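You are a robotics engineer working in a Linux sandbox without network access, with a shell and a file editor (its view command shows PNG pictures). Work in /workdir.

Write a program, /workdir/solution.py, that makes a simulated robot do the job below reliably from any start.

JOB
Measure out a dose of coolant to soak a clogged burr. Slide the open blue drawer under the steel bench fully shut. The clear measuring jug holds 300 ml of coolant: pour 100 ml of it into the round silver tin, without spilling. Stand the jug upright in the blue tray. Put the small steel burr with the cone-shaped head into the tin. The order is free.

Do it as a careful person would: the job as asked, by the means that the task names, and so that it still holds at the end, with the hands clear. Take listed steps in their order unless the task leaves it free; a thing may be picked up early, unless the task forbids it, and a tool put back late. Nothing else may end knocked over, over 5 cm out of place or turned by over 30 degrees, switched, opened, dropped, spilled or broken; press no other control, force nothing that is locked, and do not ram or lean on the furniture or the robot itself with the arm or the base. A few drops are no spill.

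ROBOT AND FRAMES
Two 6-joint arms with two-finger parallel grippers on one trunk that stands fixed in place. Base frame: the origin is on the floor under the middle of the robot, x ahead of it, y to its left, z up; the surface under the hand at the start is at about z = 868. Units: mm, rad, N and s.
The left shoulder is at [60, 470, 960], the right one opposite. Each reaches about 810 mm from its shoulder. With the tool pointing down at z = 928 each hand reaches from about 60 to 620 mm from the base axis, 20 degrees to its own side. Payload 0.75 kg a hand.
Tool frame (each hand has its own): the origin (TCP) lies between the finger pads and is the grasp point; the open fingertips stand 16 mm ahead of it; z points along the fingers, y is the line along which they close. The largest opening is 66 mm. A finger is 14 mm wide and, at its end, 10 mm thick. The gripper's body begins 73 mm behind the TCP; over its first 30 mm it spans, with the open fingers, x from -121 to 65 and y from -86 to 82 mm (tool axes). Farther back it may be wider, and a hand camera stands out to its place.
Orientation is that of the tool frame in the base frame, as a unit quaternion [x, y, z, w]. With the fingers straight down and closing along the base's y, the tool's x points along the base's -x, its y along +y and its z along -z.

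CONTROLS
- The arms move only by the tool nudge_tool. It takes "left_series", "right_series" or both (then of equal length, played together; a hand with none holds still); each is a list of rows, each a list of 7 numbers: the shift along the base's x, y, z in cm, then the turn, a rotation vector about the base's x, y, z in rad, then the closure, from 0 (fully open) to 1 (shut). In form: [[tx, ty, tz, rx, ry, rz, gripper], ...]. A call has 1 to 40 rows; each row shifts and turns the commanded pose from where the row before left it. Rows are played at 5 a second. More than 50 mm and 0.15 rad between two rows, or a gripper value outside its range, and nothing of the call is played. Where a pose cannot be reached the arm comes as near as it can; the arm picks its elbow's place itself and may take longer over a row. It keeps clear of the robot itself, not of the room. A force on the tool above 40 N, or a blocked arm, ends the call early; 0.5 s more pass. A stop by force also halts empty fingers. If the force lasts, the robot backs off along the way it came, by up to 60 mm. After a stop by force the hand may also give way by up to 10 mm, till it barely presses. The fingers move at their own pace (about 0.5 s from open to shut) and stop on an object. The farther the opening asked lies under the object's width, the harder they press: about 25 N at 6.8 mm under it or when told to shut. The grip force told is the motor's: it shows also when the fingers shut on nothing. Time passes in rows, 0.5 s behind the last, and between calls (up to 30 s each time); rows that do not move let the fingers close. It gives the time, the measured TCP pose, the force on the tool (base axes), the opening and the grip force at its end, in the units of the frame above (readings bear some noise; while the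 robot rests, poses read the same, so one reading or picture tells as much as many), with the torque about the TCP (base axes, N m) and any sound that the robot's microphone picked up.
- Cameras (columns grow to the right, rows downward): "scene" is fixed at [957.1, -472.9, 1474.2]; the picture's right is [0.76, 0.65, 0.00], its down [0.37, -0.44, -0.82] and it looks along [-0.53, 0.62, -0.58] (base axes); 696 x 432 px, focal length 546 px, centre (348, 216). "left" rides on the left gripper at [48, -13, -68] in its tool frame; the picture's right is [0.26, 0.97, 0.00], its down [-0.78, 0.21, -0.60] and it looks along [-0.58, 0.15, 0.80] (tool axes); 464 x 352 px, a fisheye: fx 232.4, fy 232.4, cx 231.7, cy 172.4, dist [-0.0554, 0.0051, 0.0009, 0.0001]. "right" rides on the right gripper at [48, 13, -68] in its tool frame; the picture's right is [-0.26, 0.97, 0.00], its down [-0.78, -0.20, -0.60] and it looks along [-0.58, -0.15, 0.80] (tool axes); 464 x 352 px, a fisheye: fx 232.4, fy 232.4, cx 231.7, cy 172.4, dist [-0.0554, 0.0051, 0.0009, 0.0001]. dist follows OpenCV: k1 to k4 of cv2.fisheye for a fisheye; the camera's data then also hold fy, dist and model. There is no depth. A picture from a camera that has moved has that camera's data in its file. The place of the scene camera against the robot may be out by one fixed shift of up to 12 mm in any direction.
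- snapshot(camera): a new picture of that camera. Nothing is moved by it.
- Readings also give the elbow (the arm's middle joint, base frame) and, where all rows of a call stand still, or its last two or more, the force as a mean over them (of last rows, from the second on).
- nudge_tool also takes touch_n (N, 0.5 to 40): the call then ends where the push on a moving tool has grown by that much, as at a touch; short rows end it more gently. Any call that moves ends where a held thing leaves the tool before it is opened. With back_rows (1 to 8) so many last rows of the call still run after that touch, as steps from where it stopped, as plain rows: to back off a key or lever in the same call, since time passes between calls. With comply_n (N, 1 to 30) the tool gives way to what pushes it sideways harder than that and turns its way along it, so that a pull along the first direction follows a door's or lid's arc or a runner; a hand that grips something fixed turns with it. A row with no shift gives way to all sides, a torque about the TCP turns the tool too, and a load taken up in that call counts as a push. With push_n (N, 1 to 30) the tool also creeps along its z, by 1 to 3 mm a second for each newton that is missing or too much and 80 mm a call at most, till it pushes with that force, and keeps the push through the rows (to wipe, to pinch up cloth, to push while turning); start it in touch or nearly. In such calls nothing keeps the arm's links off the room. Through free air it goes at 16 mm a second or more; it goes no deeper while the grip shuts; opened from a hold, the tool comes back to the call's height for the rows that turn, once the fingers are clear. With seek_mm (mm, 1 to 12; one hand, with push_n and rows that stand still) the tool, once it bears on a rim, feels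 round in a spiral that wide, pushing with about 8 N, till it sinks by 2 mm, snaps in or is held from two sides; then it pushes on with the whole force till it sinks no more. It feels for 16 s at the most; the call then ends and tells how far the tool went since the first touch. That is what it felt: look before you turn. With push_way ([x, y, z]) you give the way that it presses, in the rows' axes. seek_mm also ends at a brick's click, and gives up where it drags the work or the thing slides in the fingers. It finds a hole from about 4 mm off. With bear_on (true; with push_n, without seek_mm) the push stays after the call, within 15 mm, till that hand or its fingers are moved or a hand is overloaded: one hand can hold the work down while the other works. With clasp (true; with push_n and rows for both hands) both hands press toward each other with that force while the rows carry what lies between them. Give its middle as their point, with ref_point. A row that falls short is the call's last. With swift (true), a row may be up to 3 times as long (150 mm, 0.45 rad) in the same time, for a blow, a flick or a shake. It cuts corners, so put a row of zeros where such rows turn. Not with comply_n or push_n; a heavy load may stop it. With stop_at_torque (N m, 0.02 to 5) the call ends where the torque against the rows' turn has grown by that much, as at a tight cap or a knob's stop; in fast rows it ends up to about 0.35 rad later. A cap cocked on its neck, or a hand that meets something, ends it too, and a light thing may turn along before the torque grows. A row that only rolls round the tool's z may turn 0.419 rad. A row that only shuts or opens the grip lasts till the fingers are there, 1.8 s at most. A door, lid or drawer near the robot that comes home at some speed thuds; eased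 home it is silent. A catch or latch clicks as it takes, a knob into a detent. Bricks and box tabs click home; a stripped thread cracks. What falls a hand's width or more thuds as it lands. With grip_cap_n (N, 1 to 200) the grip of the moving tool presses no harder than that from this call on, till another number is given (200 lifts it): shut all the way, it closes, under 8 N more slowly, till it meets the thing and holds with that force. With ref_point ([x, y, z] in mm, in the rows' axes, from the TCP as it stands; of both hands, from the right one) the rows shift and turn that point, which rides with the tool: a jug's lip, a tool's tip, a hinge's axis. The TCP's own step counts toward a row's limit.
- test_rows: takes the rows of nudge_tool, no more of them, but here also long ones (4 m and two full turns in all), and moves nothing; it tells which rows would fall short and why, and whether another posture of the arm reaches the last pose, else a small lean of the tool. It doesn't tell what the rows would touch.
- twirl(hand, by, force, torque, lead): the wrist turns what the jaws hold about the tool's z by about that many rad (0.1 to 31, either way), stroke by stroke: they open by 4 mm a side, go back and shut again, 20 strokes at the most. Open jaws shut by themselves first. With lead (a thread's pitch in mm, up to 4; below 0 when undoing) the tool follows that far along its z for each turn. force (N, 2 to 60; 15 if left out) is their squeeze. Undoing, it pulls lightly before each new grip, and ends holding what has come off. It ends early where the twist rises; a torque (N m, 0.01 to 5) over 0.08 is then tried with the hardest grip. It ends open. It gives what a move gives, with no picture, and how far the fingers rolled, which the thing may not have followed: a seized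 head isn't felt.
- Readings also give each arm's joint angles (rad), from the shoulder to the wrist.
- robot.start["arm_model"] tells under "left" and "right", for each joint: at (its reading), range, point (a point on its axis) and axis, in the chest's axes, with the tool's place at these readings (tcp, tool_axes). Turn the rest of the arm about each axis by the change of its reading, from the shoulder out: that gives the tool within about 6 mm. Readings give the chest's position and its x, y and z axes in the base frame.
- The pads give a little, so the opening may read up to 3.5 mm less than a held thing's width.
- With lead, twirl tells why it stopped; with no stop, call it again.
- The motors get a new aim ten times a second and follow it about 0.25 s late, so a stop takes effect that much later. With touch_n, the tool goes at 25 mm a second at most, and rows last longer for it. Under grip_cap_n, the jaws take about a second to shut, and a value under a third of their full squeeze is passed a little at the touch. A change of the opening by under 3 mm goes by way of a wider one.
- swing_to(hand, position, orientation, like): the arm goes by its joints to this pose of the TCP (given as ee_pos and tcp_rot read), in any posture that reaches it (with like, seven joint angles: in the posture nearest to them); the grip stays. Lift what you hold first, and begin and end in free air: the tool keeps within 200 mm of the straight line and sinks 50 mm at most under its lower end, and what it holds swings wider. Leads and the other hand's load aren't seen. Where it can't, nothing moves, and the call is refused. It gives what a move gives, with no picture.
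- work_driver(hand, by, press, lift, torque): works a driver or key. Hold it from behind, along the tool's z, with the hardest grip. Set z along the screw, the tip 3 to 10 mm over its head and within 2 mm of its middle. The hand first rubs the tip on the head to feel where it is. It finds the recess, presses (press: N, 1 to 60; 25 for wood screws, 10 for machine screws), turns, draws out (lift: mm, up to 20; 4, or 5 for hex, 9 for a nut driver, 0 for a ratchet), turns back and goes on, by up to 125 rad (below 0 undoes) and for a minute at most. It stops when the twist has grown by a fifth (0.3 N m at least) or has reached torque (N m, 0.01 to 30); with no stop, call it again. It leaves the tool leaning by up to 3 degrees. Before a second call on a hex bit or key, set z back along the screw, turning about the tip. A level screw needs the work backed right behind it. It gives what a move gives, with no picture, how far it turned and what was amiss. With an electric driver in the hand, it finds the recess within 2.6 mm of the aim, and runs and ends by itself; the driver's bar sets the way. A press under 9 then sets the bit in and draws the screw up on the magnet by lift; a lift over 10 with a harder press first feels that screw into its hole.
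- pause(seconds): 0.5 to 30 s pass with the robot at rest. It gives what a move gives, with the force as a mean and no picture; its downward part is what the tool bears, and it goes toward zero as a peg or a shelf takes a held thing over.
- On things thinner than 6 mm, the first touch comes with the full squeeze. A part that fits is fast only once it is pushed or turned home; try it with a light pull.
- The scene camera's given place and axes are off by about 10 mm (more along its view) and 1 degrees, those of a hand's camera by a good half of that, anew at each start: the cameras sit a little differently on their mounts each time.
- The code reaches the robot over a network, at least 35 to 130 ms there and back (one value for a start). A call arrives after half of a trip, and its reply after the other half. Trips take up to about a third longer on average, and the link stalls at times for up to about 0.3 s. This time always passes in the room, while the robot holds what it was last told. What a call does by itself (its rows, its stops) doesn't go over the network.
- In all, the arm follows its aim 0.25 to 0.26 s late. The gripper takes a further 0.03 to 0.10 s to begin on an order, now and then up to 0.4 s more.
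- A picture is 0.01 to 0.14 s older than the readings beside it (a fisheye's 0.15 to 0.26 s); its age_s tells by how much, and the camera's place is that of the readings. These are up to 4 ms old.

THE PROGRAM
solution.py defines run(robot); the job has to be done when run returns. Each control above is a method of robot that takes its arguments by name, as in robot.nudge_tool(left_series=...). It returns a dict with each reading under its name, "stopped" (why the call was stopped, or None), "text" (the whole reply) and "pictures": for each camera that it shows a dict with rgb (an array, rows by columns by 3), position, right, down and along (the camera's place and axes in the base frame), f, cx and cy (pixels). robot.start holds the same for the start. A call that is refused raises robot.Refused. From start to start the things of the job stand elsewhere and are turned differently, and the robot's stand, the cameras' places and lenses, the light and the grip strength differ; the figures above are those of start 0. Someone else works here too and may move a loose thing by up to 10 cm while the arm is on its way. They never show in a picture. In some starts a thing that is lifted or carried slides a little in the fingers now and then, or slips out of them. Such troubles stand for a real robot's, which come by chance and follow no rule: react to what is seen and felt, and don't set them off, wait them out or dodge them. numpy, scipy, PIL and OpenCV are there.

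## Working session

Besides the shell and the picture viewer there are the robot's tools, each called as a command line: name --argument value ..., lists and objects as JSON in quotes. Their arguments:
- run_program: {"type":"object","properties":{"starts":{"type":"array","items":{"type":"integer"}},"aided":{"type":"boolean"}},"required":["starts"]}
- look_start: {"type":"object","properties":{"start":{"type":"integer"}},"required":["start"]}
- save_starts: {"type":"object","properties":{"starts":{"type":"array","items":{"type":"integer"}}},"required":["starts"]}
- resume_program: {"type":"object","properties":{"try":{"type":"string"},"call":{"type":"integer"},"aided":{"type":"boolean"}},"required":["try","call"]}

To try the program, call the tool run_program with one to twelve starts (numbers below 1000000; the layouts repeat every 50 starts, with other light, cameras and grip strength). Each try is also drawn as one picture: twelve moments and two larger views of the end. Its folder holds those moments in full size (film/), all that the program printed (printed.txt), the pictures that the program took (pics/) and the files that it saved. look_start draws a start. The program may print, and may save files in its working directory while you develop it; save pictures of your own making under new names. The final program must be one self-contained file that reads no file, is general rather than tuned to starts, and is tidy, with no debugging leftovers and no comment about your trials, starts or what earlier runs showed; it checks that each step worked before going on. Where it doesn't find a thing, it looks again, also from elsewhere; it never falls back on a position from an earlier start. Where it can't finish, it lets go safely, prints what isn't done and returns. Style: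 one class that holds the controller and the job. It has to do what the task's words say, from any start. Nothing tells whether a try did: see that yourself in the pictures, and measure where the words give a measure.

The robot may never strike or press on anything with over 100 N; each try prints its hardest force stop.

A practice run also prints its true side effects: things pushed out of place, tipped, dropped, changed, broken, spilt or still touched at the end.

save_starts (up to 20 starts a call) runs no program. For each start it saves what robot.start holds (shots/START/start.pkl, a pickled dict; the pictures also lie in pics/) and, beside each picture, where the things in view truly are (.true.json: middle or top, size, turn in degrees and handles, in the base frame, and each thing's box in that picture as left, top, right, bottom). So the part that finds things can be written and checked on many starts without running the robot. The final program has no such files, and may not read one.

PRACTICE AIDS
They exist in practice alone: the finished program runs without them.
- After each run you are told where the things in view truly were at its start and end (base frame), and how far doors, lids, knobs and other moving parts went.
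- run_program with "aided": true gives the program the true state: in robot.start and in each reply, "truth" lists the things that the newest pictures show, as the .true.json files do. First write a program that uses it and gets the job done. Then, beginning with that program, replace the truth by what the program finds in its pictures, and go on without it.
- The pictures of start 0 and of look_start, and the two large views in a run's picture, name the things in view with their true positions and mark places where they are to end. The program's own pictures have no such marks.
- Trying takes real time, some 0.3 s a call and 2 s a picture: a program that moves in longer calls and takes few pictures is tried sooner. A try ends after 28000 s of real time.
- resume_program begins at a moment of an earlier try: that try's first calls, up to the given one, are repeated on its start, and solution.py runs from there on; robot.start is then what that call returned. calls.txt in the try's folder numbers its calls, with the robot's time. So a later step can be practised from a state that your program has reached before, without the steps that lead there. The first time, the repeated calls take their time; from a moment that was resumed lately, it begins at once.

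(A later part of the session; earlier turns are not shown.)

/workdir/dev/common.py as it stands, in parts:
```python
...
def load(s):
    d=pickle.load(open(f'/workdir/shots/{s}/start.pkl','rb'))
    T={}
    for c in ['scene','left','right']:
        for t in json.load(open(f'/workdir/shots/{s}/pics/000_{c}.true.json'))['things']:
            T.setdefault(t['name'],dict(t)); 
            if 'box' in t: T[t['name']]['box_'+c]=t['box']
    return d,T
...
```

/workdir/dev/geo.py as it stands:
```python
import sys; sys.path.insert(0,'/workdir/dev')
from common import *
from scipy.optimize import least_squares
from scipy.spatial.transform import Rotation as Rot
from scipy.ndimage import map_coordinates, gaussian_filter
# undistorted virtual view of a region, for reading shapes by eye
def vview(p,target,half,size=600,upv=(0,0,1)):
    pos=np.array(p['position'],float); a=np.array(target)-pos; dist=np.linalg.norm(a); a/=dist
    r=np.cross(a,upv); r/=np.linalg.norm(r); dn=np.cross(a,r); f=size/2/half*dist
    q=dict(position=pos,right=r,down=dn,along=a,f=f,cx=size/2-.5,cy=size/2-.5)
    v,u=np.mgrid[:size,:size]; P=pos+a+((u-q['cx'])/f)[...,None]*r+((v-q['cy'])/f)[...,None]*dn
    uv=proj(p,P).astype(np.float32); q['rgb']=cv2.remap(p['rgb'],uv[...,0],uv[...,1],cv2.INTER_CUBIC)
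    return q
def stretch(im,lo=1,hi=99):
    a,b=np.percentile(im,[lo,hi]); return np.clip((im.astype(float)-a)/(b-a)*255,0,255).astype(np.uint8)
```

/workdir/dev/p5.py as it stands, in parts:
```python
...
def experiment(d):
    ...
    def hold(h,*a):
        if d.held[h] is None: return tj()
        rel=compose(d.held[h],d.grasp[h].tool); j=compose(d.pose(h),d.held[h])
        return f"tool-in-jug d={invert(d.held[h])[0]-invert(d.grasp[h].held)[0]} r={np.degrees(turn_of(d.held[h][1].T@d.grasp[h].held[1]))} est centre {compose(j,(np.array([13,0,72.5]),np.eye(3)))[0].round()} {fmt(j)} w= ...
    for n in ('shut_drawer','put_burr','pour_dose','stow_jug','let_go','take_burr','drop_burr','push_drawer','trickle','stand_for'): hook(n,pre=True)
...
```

```bash
cd /workdir; for s in 7 1; do grep -E "DIP|WAY|see_hold|< put_jug" runs/015_start$s/trace.txt | sed 's/-> None//;s/tool-in-jug//' | cut -c1-200; done; for s in 8 10; do sed -n '/> take_jug/,$p' runs/015_start$s/trace.txt | sed 's/-> None//;s/the force on the tool.*measured one//' | cut -c1-210; done; cd dev; python - <<'E'
from vis import *
for s in (8,10,1):
  for m in pickle.load(open(f'/workdir/runs/015_start{s}/mlog.pkl','rb')):
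    if m['n'] in ((37,38,39,43,45,47) if s==8 else (34,35,36,40,42,44) if s==10 else (35,139)): print(s,m['n'],np.degrees(m['q0']),np.degrees(m['q']),np.degrees(m['bias']))
E
```

```text
 38  75.1 < see_hold [right]   d=[ 2.6 -1.   0.8] r=[ 1.   0.3 -0.3] est centre [567. -41. 995.] ([579. -37. 923.] yaw-165 tilt0.5) w=21.8 TRUE jug [563.0, -46.0, 993.0] yaw -167.0 tilt 2 foot 917.0
 38  75.1 WAY 104.27154339930279 4.0
 55 111.9 DIP 57.5 got 57.8 true 62 flow 27.3 rest [37.1 36.1 36.3]
 66 125.4 DIP 59.4 got 59.1 true 64 flow 73.8 rest [78.9 72.7 73.5]
 77 138.8 DIP 60.3 got 60.5 true 65 flow 106.3 rest [109.  100.3 101.6]
 84 164.1 < see_hold [right]   d=[ 2.6 -1.   0.8] r=[ 1.   0.3 -0.3] est centre [ 510.  -49. 1000.] ([524. -52. 928.] yaw168 tilt1.4) w=21.9 TRUE jug [506.0, -53.0, 985.0] yaw 166.0 tilt 9 foot 899.0
 96 178.9 < put_jug   TRUE jug [509.0, -55.0, 952.0] yaw 166.0 tilt 0 foot 880.0
119 221.0 < see_hold [left]   d=[-2.8  0.3 -3.9] r=[-0.5  6.7  0.4] est centre [512. -39. 997.] ([517. -40. 924.] yaw165 tilt6.0) w=21.8 TRUE jug [509.0, -44.0, 991.0] yaw 165.0 tilt 4 foot 913.0
123 235.8 < see_hold [left]   d=[2.8 0.7 0.3] r=[-0.8  7.7 -0.3] est centre [ 600.  296. 1025.] ([601. 283. 953.] yaw97 tilt0.0) w=21.8 TRUE jug [597.0, 292.0, 1025.0] yaw 96.0 tilt 3 foot 947.0
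135 250.4 < put_jug   TRUE jug [600.0, 296.0, 956.0] yaw 94.0 tilt 0 foot 884.0
 36  75.4 < see_hold [right]   d=[0. 0. 0.] r=[0. 0. 0.] est centre [ 619. -100.  974.] ([ 605. -100.  901.] yaw-1 tilt0.4) w=6.7 TRUE jug [640.0, -105.0, 968.0] yaw -15.0 tilt 9 foot 881.0
 39  84.6 < see_hold [right]   d=[0. 0. 0.] r=[0. 0. 0.] est centre [ 467. -120.  998.] ([ 461. -109.  925.] yaw-60 tilt0.1) w=6.8 TRUE jug [475.0, -139.0, 992.0] yaw -75.0 tilt 8 foot 907.0
 49  97.0 < put_jug   TRUE jug [481.0, -148.0, 952.0] yaw -79.0 tilt 0 foot 880.0
 63 120.3 < see_hold [right]   d=[ 0.1  0.7 -1.2] r=[-0.3  1.5 -2.5] est centre [ 455. -145. 1002.] ([ 452. -133.  930.] yaw-75 tilt0.6) w=21.8 TRUE jug [459.0, -145.0, 1002.0] yaw -76.0 tilt 1 foot 9
 63 120.3 WAY 105.16897886342205 0.0
 78 148.3 DIP 57.0 got 57.0 true 58 flow 0.0 rest [0 0 0]
 89 161.9 DIP 59.0 got 59.0 true 60 flow 0.0 rest [0 0 0]
100 175.4 DIP 61.0 got 61.1 true 62 flow 21.9 rest [31.3 31.6 31.6]
111 188.9 DIP 62.9 got 62.9 true 64 flow 70.9 rest [75.6 68.7 69.6]
120 200.5 DIP 64.0 got 63.9 true 65 flow 94.4 rest [99.  91.1]
129 212.1 DIP 64.3 got 64.2 true 65 flow 109.1 rest [110.8 103.2]
137 241.0 < see_hold [right]   d=[ 0.1  0.7 -1.2] r=[-0.3  1.5 -2.5] est centre [ 416.  228. 1033.] ([424. 242. 961.] yaw-118 tilt2.5) w=21.4 TRUE jug [422.0, 227.0, 1017.0] yaw -121.0 tilt 5 foot 937
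157 278.7 < put_jug   TRUE jug [422.0, 228.0, 956.0] yaw -124.0 tilt 0 foot 884.0
 25  63.5 > take_jug [left,grip[(1, 6)]]
 28  68.9 < fit_jug [left,([529. -36. 880.] yaw-14 tilt0.0),[10,10,4,0.03,0.03,0.08]] -> [([528. -31. 877.] yaw-15 tilt1.3),0.51] 
 29  70.2 < set_grip [left,36]  p=[ 509.   27. 1063.] e=[-0. -1.  0.] r=[-0.2  0.  -0.2] w=36.0 F=[-8.2, 10.4, -8.3]
 30  71.8 < move [left,([ 539.   25. 1030.] yaw161 tilt135.0),60]  p=[ 541.   26. 1032.] e=[2. 2. 2.] r=[-0.2  0.2  0.3] w=36.0 F=[-18.9, 20.6, -6.7]
 33  76.9 < move [left,([ 565.   15. 1002.] yaw161 tilt135.0),30]  p=[ 564.   15. 1000.] e=[-1.  0. -2.] r=[-0.2  0.3  0.2] w=36.0 F=[-21.9, 24.3, -7.6]
 36  80.2 < set_grip [left,0]  p=[ 565.   14. 1001.] e=[-0. -1. -1.] r=[-0.6 -0.1  0.2] w=14.6 F=[4.1, -5.1, 8.2]
 37  81.8 < bear [left,4.00]  p=[ 563.   10. 1007.] e=[-2. -6.  5.] r=[-1.9 -0.4  0.5] w=12.6 F=[-18.7, 20.2, -7.8]
 39  84.8 < move [left,([ 550.   29. 1047.] yaw161 tilt135.0),40] -> stopped in row 8 (left hand):  p=[ 562.   14. 1017.] e=[ 1. -1.  3.] r=[-0.4 -0.5 -0. ] w=11.5 F=[-18.7, 20.9, -13.4]
 40  84.8 < fit_jug [left,([530. -36. 892.] yaw-13 tilt1.5),[8,8,8,0.08,0.08,0.08]] -> [([530. -32. 893.] yaw-17 tilt1.5),0.03] 
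 40  84.8 < see_hold [left]  tool-in-jug d=[0. 0. 0.] r=[0. 0. 0.] est centre [542. -37. 965.] ([530. -36. 892.] yaw-13 tilt1.5) w=11.5 TRUE jug [546.0, -40.0, 962.0] yaw -13.0 tilt 9 foot 874.0
 40  84.8 < take_jug   tool-in-jug d=[0. 0. 0.] r=[0. 0. 0.] est centre [542. -37. 965.] ([530. -36. 892.] yaw-13 tilt1.5) w=11.5 TRUE jug [546.0, -40.0, 962.0] yaw -13.0 tilt 9 foot 874.0
 40  84.8 > stand_for [right]
 26  72.9 > take_jug [right,grip[(2, 17)]]
 28  75.8 < fit_jug [right,([608.  -2. 880.] yaw12 tilt0.0),[10,10,4,0.03,0.03,0.08]] -> [([613.   3. 879.] yaw13 tilt0.9),0.60] 
 29  77.1 < set_grip [right,36]  p=[ 533.  -13. 1062.] e=[-1.  1. -3.] r=[-0.1  0.2  0.1] w=36.1 F=[3.4, 2.1, 6.3]
 30  78.7 < move [right,([ 555.   16. 1040.] yaw-123 tilt125.0),60]  p=[ 554.   17. 1037.] e=[-1.  0. -4.] r=[-0.2  0.1  0.1] w=36.1 F=[-18.7, -16.2, -6.4]
 32  87.4 < move [right,([ 573.   44. 1017.] yaw-123 tilt125.0),30]  p=[ 573.   43. 1019.] e=[-0. -0.  2.] r=[0.1 0.1 0. ] w=36.1 F=[3.1, 2.4, 5.0]
 33  88.6 < set_grip [right,0]  p=[ 573.   43. 1020.] e=[ 1. -1.  2.] r=[-0.2 -0.3  0.1] w=6.0 F=[-1.5, -2.1, 4.1]
 34  90.2 < bear [right,4.00]  p=[ 576.   43. 1022.] e=[ 4. -1.  4.] r=[ 0.2 -1.4 -0. ] w=5.9 F=[-6.7, -6.0, -0.8]
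 36  93.8 < move [right,([ 559.   30. 1062.] yaw-123 tilt125.0),40] -> stopped in row 12 (right hand):  p=[ 574.   44. 1027.] e=[2. 0. 1.] r=[ 0.5 -0.5 -0.3] w=5.8 F=[7.7, 6.1, -0.8]
 37  93.8 < fit_jug [right,([615.   3. 889.] yaw12 tilt1.4),[8,8,8,0.08,0.08,0.08]] -> [([619.  18. 888.] yaw7 tilt4.6),0.20] 
 37  93.8 < see_hold [right]  tool-in-jug d=[-9.3 -7.5 -1.1] r=[-3.9  0.5  5.2] est centre [630.  13. 960.] ([619.  18. 888.] yaw7 tilt4.6) w=5.8 TRUE jug [632.0, 29.0, 957.0] yaw 32.0 tilt 4 foot 879.0
 37  93.8 < take_jug   tool-in-jug d=[-9.3 -7.5 -1.1] r=[-3.9  0.5  5.2] est centre [630.  13. 960.] ([619.  18. 888.] yaw7 tilt4.6) w=5.8 TRUE jug [632.0, 29.0, 957.0] yaw 32.0 tilt 4 foot 879.0
 37  93.8 > stand_for [right]
8 39 [ 48.2  44.3  43.3 -25.   52.8  38.3] [ 48.   43.3  43.1 -24.9  54.   37.4] [ 0.3 -0.5 -0.4 -0.7  0.   0.7]
8 43 [ 48.   43.4  43.  -24.9  54.1  37.4] [ 47.5  43.3  43.4 -23.1  52.4  35.5] [0. 0. 0. 0. 0. 0.]
8 45 [ 47.5  43.3  43.4 -23.1  52.4  35.5] [ 46.4  43.   44.9 -18.7  49.4  29.3] [0. 0. 0. 0. 0. 0.]
8 47 [ 46.4  43.   44.9 -18.7  49.4  29.3] [ 44.8  42.1  46.7 -11.9  46.   20.4] [0. 0. 0. 0. 0. 0.]
10 36 [ 41.5  49.9  35.3  18.8  41.3 -24.1] [ 41.8  49.2  35.6  18.2  41.4 -23. ] [-0.1 -0.5 -0.   0.4 -0.7  0. ]
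10 40 [ 41.8  49.2  35.6  18.2  41.3 -23. ] [ 41.9  48.9  36.2  17.   40.6 -22.1] [0. 0. 0. 0. 0. 0.]
10 42 [ 41.9  48.9  36.2  17.   40.6 -22.1] [ 42.6  47.6  39.6  11.8  36.4 -16.7] [0. 0. 0. 0. 0. 0.]
10 44 [ 42.6  47.6  39.6  11.8  36.4 -16.7] [ 42.8  47.1  40.9   9.2  34.4 -14.2] [0. 0. 0. 0. 0. 0.]
1 35 [ 33.1  38.7  52.5 -18.8  46.   27.9] [ 33.3  36.2  53.4 -18.1  49.1  26.3] [-0.  -0.3 -0.4 -0.2  0.  -0.3]
1 139 [64.1 50.8 32.2 -5.7 43.3  6.4] [63.3 50.8 33.3 -3.8 41.9  5.7] [-0.5 -1.1  1.9  0.9  0.5 -0.6]
```

```bash
cd /workdir; wc -l src/*.py dev/*.py; cat dev/build.sh; cat src/a_base.py
```

```text
   159 src/a_base.py
    38 src/b_shapes.py
   107 src/c_vision.py
   160 src/d_outlines.py
    94 src/e_find.py
    55 src/f_grips.py
   207 src/m_motion.py
   158 src/n_looking.py
   158 src/o_drawer_burr.py
   234 src/p_jug.py
    30 src/r_job.py
     4 src/z_run.py
    12 dev/b1.py
    24 dev/boxfit.py
    18 dev/c1.py
    31 dev/c2.py
    31 dev/c3.py
    17 dev/c4.py
     9 dev/c5.py
    16 dev/c6.py
    42 dev/c7.py
    35 dev/c8.py
    26 dev/c9.py
    59 dev/common.py
    38 dev/dbg.py
    24 dev/e1.py
    18 dev/e2.py
    25 dev/e3.py
    26 dev/e4.py
    21 dev/e5.py
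     8 dev/ed.py
    14 dev/f1.py
     5 dev/fake.py
    12 dev/g1.py
    22 dev/g2.py
    40 dev/g3.py
    15 dev/geo.py
    13 dev/kin.py
    12 dev/l1.py
    12 dev/l2.py
   114 dev/lib0.py
    56 dev/p1.py
    57 dev/p2.py
    14 dev/p3.py
    11 dev/p4.py
    37 dev/p5.py
    26 dev/p6.py
    25 dev/plan0.py
    31 dev/r1.py
    18 dev/t1.py
    17 dev/t10.py
     3 dev/t11.py
    34 dev/t2.py
    40 dev/t3.py
    22 dev/t4.py
     8 dev/t5.py
    25 dev/t6.py
    22 dev/t7.py
    13 dev/t8.py
    19 dev/t9.py
     5 dev/v1.py
    10 dev/v2.py
    10 dev/v3.py
    30 dev/vis.py
  2676 total
#!/bin/sh
# usage: build.sh [dev files...]  -> solution.py
cd /workdir; cat $(ls src/[a-y]_*.py) "$@" > solution.py; python -m py_compile solution.py && wc -l solution.py
"""Shut the drawer, put the burr into the tin, pour 100 ml of coolant, stand the jug in the tray."""
from collections import namedtuple
from itertools import islice, product

import cv2
import numpy as np
from scipy.spatial.distance import cdist
from scipy.spatial.transform import Rotation

rad = np.radians
UP = np.array([0.0, 0.0, 1.0])
HANDS = ("left", "right")
OTHER = {"left": "right", "right": "left"}
BENCH = 880.0
DRAWER_TOP = 835
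TIN_BORE, TIN_DEPTH = 41.5, 47.7
TRAY_FLOOR = 4.0
FULL, DOSE = 300.0, 100.0
JUG_WEIGHT = 4.0            # in N, full
PLATE = (175.0, 835.0)      # front edge and top of the plate that the arms stand on


# ---------------------------------------------------------------- rotations

def turn(vector):
    return cv2.Rodrigues(np.asarray(vector, float))[0]


def turn_of(matrix):
    return Rotation.from_matrix(matrix).as_rotvec()


def about_y(a):
    c, s = np.cos(a), np.sin(a)
    return np.array([[c, 0, s], [0, 1, 0], [-s, 0, c]])


def about_z(a):
    c, s = np.cos(a), np.sin(a)
    return np.array([[c, -s, 0], [s, c, 0], [0, 0, 1]])


def heading(a):
    return np.array([np.cos(a), np.sin(a), 0.0])


def bearing(v):
    return np.arctan2(v[1], v[0])


def wrap(a):
    return (a + np.pi) % (2 * np.pi) - np.pi


def unit(v):
    return v / (np.linalg.norm(v, axis=-1, keepdims=True) + 1e-9)


def tool_axes(azimuth, lean, roll=0.0):
    """Tool frame whose fingers lean from straight down toward an azimuth."""
    return about_z(azimuth) @ about_y(np.pi - lean) @ about_z(roll)


def compose(a, b):
    """The pose b, given in the frame of the pose a, in the base frame. A pose is (position, axes)."""
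    return a[0] + a[1] @ b[0], a[1] @ b[1]


def invert(a):
    return -a[0] @ a[1], a[1].T


def shifted(pose, by):
    return pose[0] + by, pose[1]


def blend(a, b, t):
    """The pose at the share t of the way between two poses."""
    return a[0] + (b[0] - a[0]) * t, turn(turn_of(b[1] @ a[1].T) * t) @ a[1]


# ---------------------------------------------------------------- the arms

SHOULDER = {"left": np.array([60.0, 470.0, 960.0]), "right": np.array([60.0, -470.0, 960.0])}
SENSE = {"left": -1, "right": 1}
UPPER_ARM = np.array([59.6, 0.0, 300.0])
FOREARM, HAND = 300.0, 199.8
LOW = rad([-80, -70, 24, -150, 9, -170])        # the working range, inside the joints' own
HIGH = rad([110, 66, 150, 150, 122, 170])
OFFSET_SPREAD = rad([1.3, 1.3, 1.5, 2.5, 1.8, 2.5])
TILT_NOISE = {"tin": rad(2.5), "jug": rad(1.5)}
SLOT = {"left": slice(0, 6), "right": slice(6, 12), "tin": slice(12, 14), "jug": slice(14, 16)}


def chain(hand, q):
    """Joint axes, a point on each of them, and the tool's pose."""
    s = SENSE[hand]
    waist = about_z(s * q[0])
    upper = waist @ about_y(q[1])
    fore = upper @ about_y(q[2])
    rolled = fore @ about_z(s * q[3])
    axes = rolled @ about_y(q[4]) @ about_z(s * q[5])
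    elbow = SHOULDER[hand] + upper @ UPPER_ARM
    wrist = elbow + FOREARM * fore[:, 2]
    lines = np.array([s * UP, waist[:, 1], waist[:, 1], s * fore[:, 2], rolled[:, 1], s * axes[:, 2]])
    points = np.array([SHOULDER[hand], SHOULDER[hand], elbow, wrist, wrist, wrist])
    return lines, points, (wrist + HAND * axes[:, 2], axes)


def forward(hand, q):
    return chain(hand, q)[2]


def inverse(hand, pose):
    """Joint angles for a pose, with the elbow up and the wrist bent down; None if there are none."""
    position, axes = pose
    s = SENSE[hand]
    w = position - HAND * axes[:, 2] - SHOULDER[hand]
    upper, kink = np.linalg.norm(UPPER_ARM), np.arctan2(UPPER_ARM[0], UPPER_ARM[2])
    cosine = (w @ w - upper ** 2 - FOREARM ** 2) / (2 * upper * FOREARM)
    if abs(cosine) > 1:
        return None
    bend, waist = np.arccos(cosine), bearing(w)
    lift = (np.arctan2(np.hypot(w[0], w[1]), w[2]) - kink
            - np.arctan2(FOREARM * np.sin(bend), upper + FOREARM * cosine))
    m = (about_z(waist) @ about_y(lift + bend + kink)).T @ axes
    q = np.array([s * waist, lift, bend + kink, s * np.arctan2(m[1, 2], m[0, 2]),
                  np.arccos(np.clip(m[2, 2], -1, 1)), s * np.arctan2(m[2, 1], -m[2, 0])])
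    return q if leeway(q) > 0 else None


def leeway(q):
    """The least angle that any joint has left, a stretched elbow's counting less; -1 for a pose out of reach."""
    return -1.0 if q is None else np.minimum((q - LOW) * [1, 1, 0.55, 1, 1, 1], HIGH - q).min()


def drag(q, way):
    """The force in N that the robot reads from the friction of shoulder and elbow, when they slide these ways."""
    return abs(2.8 * way[1] - 3.6 * way[2] - 0.6) / (0.6 * np.sin(q[2] / 2 - 0.1))


def trace(hand, poses, q):
    """Joint angles along closely spaced poses, or None where the arm cannot follow them smoothly."""
    path = []
    for pose in poses:
        before, q = q, inverse(hand, pose)
        if q is None or np.abs(q - before).max() > 0.7:
            return None
        path.append(q)
    return path


def joint_line(a, b):
    return list(np.linspace(a, b, int(np.abs(b - a).max() / 0.08) + 2)[1:])


def straight(a, b, step=20.0, twist=0.12):
    count = int(max(np.linalg.norm(b[0] - a[0]) / step, np.linalg.norm(turn_of(b[1] @ a[1].T)) / twist)) + 1
    return [blend(a, b, k / count) for k in range(1, count + 1)]
```

```bash
cd /workdir; cat src/m_motion.py
```

```text
class Job:
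    """The controller of the two arms and their cameras, and the steps of the job."""

    def __init__(self, robot):
        self.robot = robot
        self.state = dict(robot.start)
        self.offset = {h: np.zeros(6) for h in HANDS}       # how far the joints stand from their readings
        self.doubt = np.diag([*OFFSET_SPREAD, *OFFSET_SPREAD, *[300.0] * 4]) ** 2
        self.grip = dict.fromkeys(HANDS, 0.0)
        self.aim = {h: self.joints(h) for h in HANDS}       # where the joints are meant to be
        self.sent = {h: self.pose(h) for h in HANDS}        # the pose last commanded
        self.bias = {h: np.zeros(6) for h in HANDS}         # learnt remainder of the joints' lag
        self.way = {h: np.zeros(6) for h in HANDS}          # direction in which each joint last moved
        self.held = dict.fromkeys(HANDS)                    # pose of the jug in the tool frame
        self.grasp = dict.fromkeys(HANDS)                   # the grip by which it was taken
        self.weight = dict.fromkeys(HANDS, 0.0)             # what a hand bears of the jug, in N
        self.mount = dict.fromkeys(HANDS)                   # error of a hand camera's given place
        self.camera = {h: compose(invert(self.pose(h)), (view["eye"], view["axes"].T))
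                       for h in HANDS for view in [make_view(robot.start["pictures"][h])]}
        self.where = {"bench": (np.array([280.0, 0, BENCH]), np.eye(3))}
        self.turns = 0                                      # evidence for each turn of the jug
        self.scene_shift = np.zeros(3)                      # how far off the fixed camera sees the tray
        self.poured = 0.0

    # ------------------------------------------------------------ moving the soft arms

    def call(self, control, **arguments):
        reply = getattr(self.robot, control)(**arguments)
        self.state.update(reply)
        return reply

    def joints(self, hand):
        return np.delete(self.state[hand + "_joint angles"], 2) + self.offset[hand]

    def pose(self, hand):
        q = self.joints(hand)
        read = np.array(self.state[hand + "_ee_pos"], float), Rotation.from_quat(self.state[hand + "_tcp_rot"]).as_matrix()
        return compose(forward(hand, q), compose(invert(forward(hand, q - self.offset[hand])), read))

    def width(self, hand):
        return self.state[hand + "_grip_width"]

    def lag(self, hand, q, way):
        """How far each joint's command has to lead, against its offset, its friction and the weight of a load."""
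        lines, points, tool = chain(hand, q)
        reach = np.linalg.norm((points[3] - points[0])[:2]) / 500
        friction = rad([0.15, 0.25 + 0.9 * reach, 0.5, 0.3, 0.35, 0.1])
        sag = rad([0, -1.1 * reach, 0, 0, 0, 0])
        if self.held[hand] is not None:
            jug = compose(tool, self.held[hand])
            torque = np.sum(np.cross(jug[0] + 40 * jug[1][:, 2] - points, -self.weight[hand] * UP) * lines, axis=1)
            sag = sag - torque / 1000 / [100, 200, 100, 25, 30, 15]
        return sag + friction * way - self.offset[hand]

    def play(self, hand, poses):
        """Send commanded poses as rows; tell why the arm did not get there, if it did not."""
        rows = []
        for pose in poses:
            for step in straight(self.sent[hand], pose, 45, 0.14):
                shift, twist = step[0] - self.sent[hand][0], turn_of(step[1] @ self.sent[hand][1].T)
                rows.append([*(shift / 10).tolist(), *twist.tolist(), self.grip[hand]])
                self.sent[hand] = step
        for first in range(0, len(rows), 40):
            reply = self.call("nudge_tool", **{hand + "_series": rows[first:first + 40]})
            if reply["stopped"] or "out of reach" in reply["text"]:
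                return reply["stopped"] or "out of reach"
        return None

    def follow(self, hand, path, speed=100.0, learn=True):
        """Lead the joints through a list of angles, at a speed of the tool in mm/s."""
        knots = np.array([self.aim[hand], *path])
        poses = [forward(hand, q) for q in knots]
        length = np.cumsum([0] + [max(np.linalg.norm(b[0] - a[0]), 220 * np.abs(v - u).max(), 1e-3)
                                  for a, b, u, v in zip(poses, poses[1:], knots, knots[1:])])
        t = np.linspace(0, 1, int(length[-1] / (0.2 * speed) * 1.25) + 2)
        eased = length[-1] * (t - 0.1 * np.sin(2 * np.pi * t))
        dense = np.array([np.interp(eased, length, column) for column in knots.T]).T
        way, steps = self.way[hand], []
        for last, q in zip([self.joints(hand), *dense[1:]], dense[1:]):
            way = np.clip(way + (q - last) / rad(0.2), -1, 1)
            if drag(q, way) < 34 - self.weight[hand]:
                steps.append((q, way))
            else:       # their friction together would stop the arm: shoulder and elbow take turns, the lifting one first
                lifting, lowering = np.eye(6)[[1, 2] if way[1] < 0 else [2, 1]]
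                steps += [(q - lowering * (q - last), way * (1 - lowering))] * 2 + [(q, way * (1 - lifting))] * 2
        stopped = self.play(hand, [forward(hand, q + self.bias[hand] + self.lag(hand, q, way)) for q, way in steps])
        self.aim[hand], self.way[hand] = steps[-1]
        if stopped:
            self.resync(hand)
        elif learn:
            self.bias[hand] = self.bias[hand] + np.clip(knots[-1] - self.joints(hand), -0.03, 0.03)
        return stopped

    def settle(self, hand, tolerance=2.0, rounds=4):
        """Work off what the joints still lack of their aim."""
        for _ in range(rounds):
            (position, axes), (wanted, wanted_axes) = self.pose(hand), forward(hand, self.aim[hand])
            if max(np.linalg.norm(position - wanted), 120 * np.linalg.norm(turn_of(axes @ wanted_axes.T))) < tolerance:
                return
            self.follow(hand, [self.aim[hand]])

    def resync(self, hand):
        """Put the robot's commanded pose in step with ours, where the arm now stands."""
        self.aim[hand], self.bias[hand], self.way[hand] = self.joints(hand), np.zeros(6), np.zeros(6)
        command = self.aim[hand] + self.lag(hand, self.aim[hand], self.way[hand])
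        self.sent[hand] = position, axes = forward(hand, command)
        self.call("swing_to", hand=hand, position=position.tolist(),
                  orientation=Rotation.from_matrix(axes).as_quat().tolist(), like=np.insert(command, 2, 0).tolist())

    def move(self, hand, pose, speed=100.0, learn=True):
        """Move the tool along a straight line."""
        path = trace(hand, straight(forward(hand, self.aim[hand]), pose), self.aim[hand])
        if path is None:
            raise RuntimeError("a pose is out of the arm's reach")
        return self.follow(hand, path, speed, learn)

    def feel(self, hand, way, farthest, behind, speed):
        """Go on by short steps till the tool stays so far behind its aim; tell whether it has met something so."""
        start, origin = forward(hand, self.aim[hand]), self.pose(hand)[0]
        for gone in range(4, farthest, 4):
            if self.move(hand, shifted(start, gone * way), speed, learn=False):
                return True
            if gone - (self.pose(hand)[0] - origin) @ way > behind:
                return True
        return False

    def ease_off(self, hand):
        """Take the place where the arm has come to rest as its aim, so that it presses no longer."""
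        self.aim[hand], self.way[hand] = self.joints(hand), np.zeros(6)
        self.follow(hand, [self.aim[hand]], learn=False)

    def set_grip(self, hand, opening):
        self.grip[hand] = float(np.clip(1 - opening / 66, 0, 1))
        self.play(hand, [self.sent[hand]] * 2)

    def bear(self, hand, weight):
        """Take up a load or give it off, little by little, where the hand stands."""
        q, commands = self.aim[hand], []
        for share in np.linspace(self.weight[hand], weight, 6)[1:]:
            self.weight[hand] = share
            commands.append(forward(hand, q + self.bias[hand] + self.lag(hand, q, self.way[hand])))
        if self.play(hand, commands):
            self.resync(hand)

    # ------------------------------------------------------------ finding a free way

    def balls(self, hand, q, opening=None):
        balls = arm_balls(hand, q, self.width(hand) if opening is None else opening)
        if self.held[hand] is None:
            return balls
        return np.vstack([balls, placed(JUG_BALLS, compose(forward(hand, q), self.held[hand]))])

    def room(self, balls, ignore=()):
        """The least gap between these balls and the things or the furniture."""
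        return min(gap(balls, balls[:, 0] - PLATE[0], balls[:, 2] - PLATE[1]),
                   *(gap_to(balls, name, pose) for name, pose in self.where.items() if name not in ignore))

    def clearance(self, hand, q, ignore=(), opening=None, other=None):
        """The least gap that an arm and its load leave to the things, the furniture and the other arm."""
        balls = self.balls(hand, q, opening)
        if self.held[hand] is not None or self.held[OTHER[hand]] is not None:
            ignore = (*ignore, "jug")
        other = self.balls(OTHER[hand], self.aim[OTHER[hand]] if other is None else other)
        return min(self.room(balls, ignore), (cdist(balls[:, :3], other[:, :3]) - balls[:, 3:] - other[:, 3]).min() - 25)

    def route(self, hand, goal):
        """A free path of the joints to a goal, over the things if need be; None if there is none."""
        start = self.aim[hand]
        room = min(30, self.clearance(hand, start) - 4, self.clearance(hand, goal) - 4)

        def upright(q):
            return self.held[hand] is None or compose(forward(hand, q), self.held[hand])[1][2, 2] > np.cos(rad(48))

        def free(path):
            return path is not None and all(upright(q) and self.clearance(hand, q) > room for q in path)

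        def raised(q, rise):
            (position, axes), outward = forward(hand, q), heading(SENSE[hand] * q[0])
            lifts = [inverse(hand, (position + rise * way, axes))
                     for way in (UP, UP - outward / 2, UP - outward, UP / 2 - axes[:, 2])]
            lifts.append(q - [0, rise / 500, 0, 0, 0, 0])
            return next((lift for lift in lifts if lift is not None and free(joint_line(q, lift))), q)

        for rise in (0, 40, 90, 150, 220):
            a, b = raised(start, rise), raised(goal, rise)
            level = trace(hand, straight(forward(hand, a), forward(hand, b)), a) if self.held[hand] is not None else None
            for way in (level, joint_line(a, b)):
                if free(way):
                    return joint_line(start, a) + way + joint_line(b, goal)
        return None

    def travel(self, hand, goal):
        """Go to these joint angles through free air."""
        for _ in range(3):
            path = self.route(hand, goal)
            if path is None:
                break
            stopped = self.follow(hand, path, 200 if self.held[hand] is None else 90)
            self.check_hold(hand)
            if not stopped:
                return
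        raise RuntimeError(f"the {hand} arm found no free way")

    def park(self, hand):
        self.travel(hand, inverse(hand, (SHOULDER[hand] + [250, SENSE[hand] * 20, 170], tool_axes(0, rad(20)))))
```

```bash
cd /workdir; cat src/p_jug.py src/f_grips.py
```

```text
    # ------------------------------------------------------------ handling the jug

    def holder(self):
        return next((hand for hand in HANDS if self.held[hand] is not None), None)

    def check_hold(self, hand):
        """Raise if the fingers have lost the jug."""
        if self.held[hand] is not None and self.width(hand) < self.grasp[hand].widths[0]:
            position, axes = compose(self.pose(hand), self.held[hand])
            self.release(hand, (np.array([*position[:2], BENCH]), about_z(bearing(axes[:, 0]))))
            raise RuntimeError("the jug has slipped out of the fingers")

    def ease(self, hand, tool, opening, ignore=()):
        """How easily a hand gets to this pose at the standing jug and lifts it; not above zero if it cannot."""
        path = [inverse(hand, pose) for pose in (before(tool), tool, lifted(hand, tool))]
        least = min(*map(leeway, path), 0.3)
        if least <= 0:
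            return least
        return min(least, *(self.room(arm_balls(hand, q, opening), ("jug", *ignore)) / 80 for q in path[:2]))

    def bench_places(self, taker):
        """Free places near the bench's edge, the best first for this hand to take the jug by its handle there."""
        places = []
        for x, y in product(self.where["bench"][0][0] + np.arange(80, 231, 30), range(-260, 221, 30)):
            spot = np.array([x, y, BENCH])
            toward = SHOULDER[taker] - spot
            for yaw in TURNS[::6] if np.linalg.norm(toward) < 700 else ():
                place = spot, about_z(yaw)
                room = self.room(placed(JUG_BALLS, shifted(place, 30 * UP)) + [0, 0, -30, 0], ("jug", "bench"))
                if room > 25:
                    ease = self.ease(taker, compose(place, HANDLE.tool), 66)
                    merit = ease if ease > 0.08 else -0.3
                    places.append((merit + min(room, 70) / 250 - abs(wrap(yaw - bearing(toward))) / 10, place))
        return sorted(places, key=lambda pair: -pair[0])

    def places_for(self, giver, held, places, count):
        """The first so many of these places at which a hand can stand the jug, held so, with their merits."""
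        eases = ((merit, self.ease(giver, compose(place, invert(held)), 66), place) for merit, place in places)
        return islice(((merit + ease, place) for merit, ease, place in eases if ease > 0.08), count)

    def best_grip(self, taker):
        """The hand and the grip to take the jug with: the taker's at the handle, or one that brings it there."""
        def ease(hand, grip):
            return self.ease(hand, compose(self.where["jug"], grip.tool), grip.opening)

        if ease(taker, HANDLE) > 0.06:
            return taker, HANDLE
        places = self.bench_places(taker)
        return best_of(((ease(hand, grip) + merit / 2 - 0.2 * rank, (hand, grip))
                        for rank, grips in enumerate(GRIPS) for hand, grip in product(HANDS, grips) if ease(hand, grip) > 0.04
                        for merit, _ in self.places_for(hand, grip.held, places, 1)), -9, "the jug is out of reach")

    def fit_jug(self, hand, expected, spread):
        level = level_of(FULL - self.poured)
        return fit(self.look(hand), lambda eye: jug_outline(eye, level), expected, np.array(spread), (10, 6, 4, 3, 2, 1.5))

    def see_hold(self, hand):
        """Learn from the hand's camera how the jug now sits in the fingers."""
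        self.check_hold(hand)
        seen, score = self.fit_jug(hand, compose(self.pose(hand), self.held[hand]), [8, 8, 8, 0.08, 0.08, 0.08])
        if score > 0.2:
            self.held[hand] = compose(invert(self.pose(hand)), seen)

    def take_jug(self, hand, grip):
        """Take the jug and lift it, unless a last look shows that it is not where it was."""
        jug = self.where["jug"]
        self.travel(hand, inverse(hand, before(compose(jug, grip.tool))))
        self.settle(hand)
        seen, score = self.fit_jug(hand, jug, [10, 10, 4, 0.03, 0.03, 0.08])
        tool = compose(seen, grip.tool)[0], jug[1] @ grip.tool[1]
        if score < 0.3 or np.linalg.norm(seen[0] - jug[0]) > 20:
            self.forget("jug")
            return
        self.set_grip(hand, grip.opening)
        for share, speed in ((0.5, 60), (1, 30)):
            self.move(hand, blend(before(tool), tool, share), speed)
            self.settle(hand, 2.5, 2)
        self.set_grip(hand, 0)
        self.held[hand], self.grasp[hand] = grip.held, grip
        if not grip.widths[0] < self.width(hand) < grip.widths[1]:
            self.release(hand, jug)
            return
        self.bear(hand, JUG_WEIGHT - self.poured / 100)
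        self.move(hand, lifted(hand, tool), 40)
        self.see_hold(hand)

    def release(self, hand, place):
        """Open the fingers and draw them back from the jug, which stands about at this place."""
        self.held[hand], self.weight[hand], self.where["jug"] = None, 0.0, place
        self.forget("jug")
        self.set_grip(hand, self.grasp[hand].opening)
        self.move(hand, before(forward(hand, self.aim[hand])), 50)
        self.set_grip(hand, 66)

    def hover(self, hand, place, height):
        """Carry the jug to hang upright so high over a place."""
        self.travel(hand, inverse(hand, compose(shifted(place, height * UP), invert(self.held[hand]))))
        self.see_hold(hand)

    def put_jug(self, hand, place):
        """Lower the jug onto the place under it, and let go once that bears it."""
        tool = compose(place, invert(self.held[hand]))
        self.move(hand, shifted(tool, 22 * UP), 40)
        self.check_hold(hand)
        self.feel(hand, -UP, 60, 6, 20)
        self.weight[hand] = 0.0
        self.ease_off(hand)
        self.release(hand, place)

    def stand_for(self, taker):
        """Stand the jug on the bench where this hand can take it by the handle, or nearer to that."""
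        giver = self.holder()
        self.park(OTHER[giver])
        now = compose(self.pose(giver), self.held[giver])[0]
        places = self.places_for(giver, self.held[giver], self.bench_places(taker), 150)
        place = best_of(((merit - np.linalg.norm(place[0] - now) / 4000, place) for merit, place in places), -9,
                        "there is no free place for the jug")
        self.hover(giver, place, 45)
        self.put_jug(giver, place)

    def fetch(self, taker):
        """Get the jug into this hand, by its handle, standing it down on the way as often as that takes."""
        for _ in range(8):
            if self.holder() == taker and self.grasp[taker] is HANDLE:
                return
            if self.holder():
                self.stand_for(taker)
            self.park(OTHER[taker])
            self.locate(taker, ("jug", "tin"))
            hand, grip = self.best_grip(taker)
            self.park(OTHER[hand])
            self.take_jug(hand, grip)
        raise RuntimeError("could not get hold of the jug")

    # ------------------------------------------------------------ pouring

    def tipped(self, way, roll, tilt):
        """The right arm's joints for a tilt of the jug over the tin."""
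        return inverse("right", compose(pouring(self.where["tin"][0], way, roll, tilt), invert(self.held["right"])))

    def ways_to_pour(self):
        azimuth = bearing(self.where["tin"][0] - SHOULDER["right"])
        for aside, roll in product(rad(np.arange(40, 111, 5)), rad(np.arange(0, 37, 4))):
            path = [self.tipped(azimuth + aside, roll, tilt) for tilt in (40, 50, 60, 68, 76)]
            least = min(map(leeway, path))
            if least > 0.03:
                room = min(self.room(self.balls("right", q), ("jug",)) for q in path)
                if room > 8:
                    yield 2 * min(least, 0.25) + min(room, 25) / 100 - roll / 2 - abs(aside - rad(75)) / 5, (azimuth + aside, roll)

    def gauge(self, tin):
        """Read the tin from the left hand's camera: its pose, the coolant in it, and the time."""
        view = self.look("left")
        seen, score = fit(view, tin_outline, tin, np.array([3, 3, 3, 0.01, 0.01, 1e-3]), (3, 2, 1.5, 1.2))
        return (dose_in(view, seen) if score > 0.4 else None), self.state["time"]

    def trickle(self, way, roll, tin):
        """Tilt by ever smaller steps, watching the level, and tilt back as it nears the dose."""
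        hand, tilt = "right", 54 + 7 * roll + self.poured / 20
        self.follow(hand, [self.tipped(way, roll, t) for t in np.linspace(40, tilt - 3, 6)], 40)
        self.settle(hand, 3, 2)
        readings = [(self.poured, self.state["time"] - 1)] * 3
        while tilt < 78 and self.width(hand) > HANDLE.widths[0]:
            self.follow(hand, [self.tipped(way, roll, tilt)], 20, learn=False)
            dose, time = self.gauge(tin)
            if dose is None:
                break
            rate = max(dose - readings[-2][0], 0) / (time - readings[-2][1])
            readings.append((dose, time))
            lack = DOSE - dose - 0.8 * rate
            if lack < 1:
                break
            tilt += np.clip((lack - 2.5 * rate) / 70 + 0.08, -0.5, 0.8)
        self.follow(hand, [self.tipped(way, roll, t) for t in np.linspace(tilt, 40, 6)[1:]], 70, learn=False)
        self.poured = readings[-1][0]
        self.check_hold(hand)

    def pour_dose(self):
        self.fetch("right")
        for _ in range(6):
            tin = self.where["tin"][0]
            way, roll = best_of(self.ways_to_pour(), -1, "the jug cannot be brought over the tin")
            self.travel("right", self.tipped(way, roll, 40))
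            self.settle("right", 3, 2)
            view = self.view_of("left", tin + 30 * UP, 25, 38, 260, self.tipped(way, roll, 72))
            if not self.spot("left", view, "tin"):
                self.locate("left", ("tin",))
            elif np.linalg.norm(self.where["tin"][0] - tin) < 12:
                seen = self.search(view, "tin", 30)
                if self.poured < DOSE - 4:
                    self.trickle(way, roll, seen)
                self.call("pause", seconds=2)
                doses = [dose for dose, _ in (self.gauge(seen) for _ in range(3)) if dose is not None]
                self.poured = np.median(doses) if doses else self.poured
                if doses and self.poured >= DOSE - 4:
                    return
        raise RuntimeError(f"the tin holds only about {self.poured:.0f} ml")

    # ------------------------------------------------------------ the tray

    def tray_places(self, hand):
        tray = self.where["tray"]
        for x, y, yaw in product(range(-110, 111, 22), range(-40, 41, 20), TURNS[::5]):
            place = compose(tray, (np.array([x, y, TRAY_FLOOR]), about_z(yaw)))
            margin = min(*([195, 120] - np.abs([x, y]) - 50), *([195, 120] - np.abs([x, y] + 92 * heading(yaw)[:2]) - 14))
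            tool = compose(place, invert(self.held[hand]))
            ease = min(self.ease(hand, tool, 66, ["tray"]), leeway(inverse(hand, shifted(tool, 65 * UP))))
            if margin > 20 and ease > 0.08:
                yield ease + min(margin, 60) / 150 - np.hypot(x, y) / 2000, place

    def jug_in_tray(self, hand):
        self.locate(hand, ("jug",))
        self.locate_tray()
        x, y, _ = compose(invert(self.where["tray"]), self.where["jug"])[0]
        return abs(x) < 155 and abs(y) < 80

    def stow_jug(self):
        for _ in range(3):
            if self.holder() is None or not any(self.tray_places(self.holder())):
                if self.holder():
                    self.stand_for("left")
                self.park("right")
                self.locate_tray()
                self.fetch("left")
            hand = self.holder()
            self.park(OTHER[hand])
            place = best_of(self.tray_places(hand), 0, "the tray is out of reach")
            self.hover(hand, place, 65)
            self.put_jug(hand, place)
            self.park("right")
            if self.jug_in_tray("left"):
                return
        raise RuntimeError("the jug does not stand in the tray")


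# ---------------------------------------------------------------- ways to hold the jug, whose handle lies along its +x

Grip = namedtuple("Grip", "tool held opening widths")


def handle_grip(lean):
    """The fingers pinch the handle, and in shutting brace their tips against the wall."""
    axes = tool_axes(np.pi, rad(lean))
    tool = np.array([48, 0, 55]) - 16 * axes[:, 2], axes
    return Grip(tool, invert(shifted(tool, [8, 0, 0])), 66, (15, 30))


def rim_grips(lean, depth, ahead):
    """One finger inside the wall and one outside, anywhere but at the handle or the spout."""
    grips = []
    for side in rad([*range(45, 146, 10), *range(-145, -44, 10)]):
        for way in (side + np.pi / 2, side - np.pi / 2):
            axes = tool_axes(way, rad(lean))
            tips = 55 * heading(side) + ahead * heading(way) + (145 - depth) * UP
            tool = tips - axes @ [3.5, 0, 16], axes
            if gap_to(placed(GRIPPER, tool), "jug", (np.zeros(3), np.eye(3))) > -6:
                grips.append(Grip(tool, invert(tool), 36, (0.5, 16)))
    return grips


HANDLE = handle_grip(50)
GRIPS = [[HANDLE], rim_grips(45, 33, 26), [handle_grip(60), *rim_grips(55, 18, 26)],
         [handle_grip(68), *rim_grips(60, 12, 26)]]        # firmest first; the later ones reach farther


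def before(tool):
    """Where the hand waits and looks before it takes the jug."""
    return shifted(tool, -80 * tool[1][:, 2])


def lifted(hand, tool):
    return shifted(tool, 45 * UP - 20 * heading(bearing(tool[0] - SHOULDER[hand])))


def best_of(choices, least, lack):
    """Of (merit, choice) pairs, the choice of the highest merit; raises if none has more than the least."""
    merit, choice = max(choices, key=lambda pair: pair[0], default=(least, None))
    if merit <= least:
        raise RuntimeError(lack)
    return choice


def pouring(tin, way, roll, tilt):
    """The jug's pose, tilted by so many degrees toward a way and rolled about its axis, with its lip over the tin."""
    axes = about_z(way + np.pi) @ about_y(-rad(tilt)) @ about_z(-roll)
    early = max(60 - tilt, 0)
    lip = tin - (6 + 0.8 * early) * heading(way) + (88 + 3 * early) * UP
    return lip - axes @ [-68, -20 * roll, 144.5], axes
```

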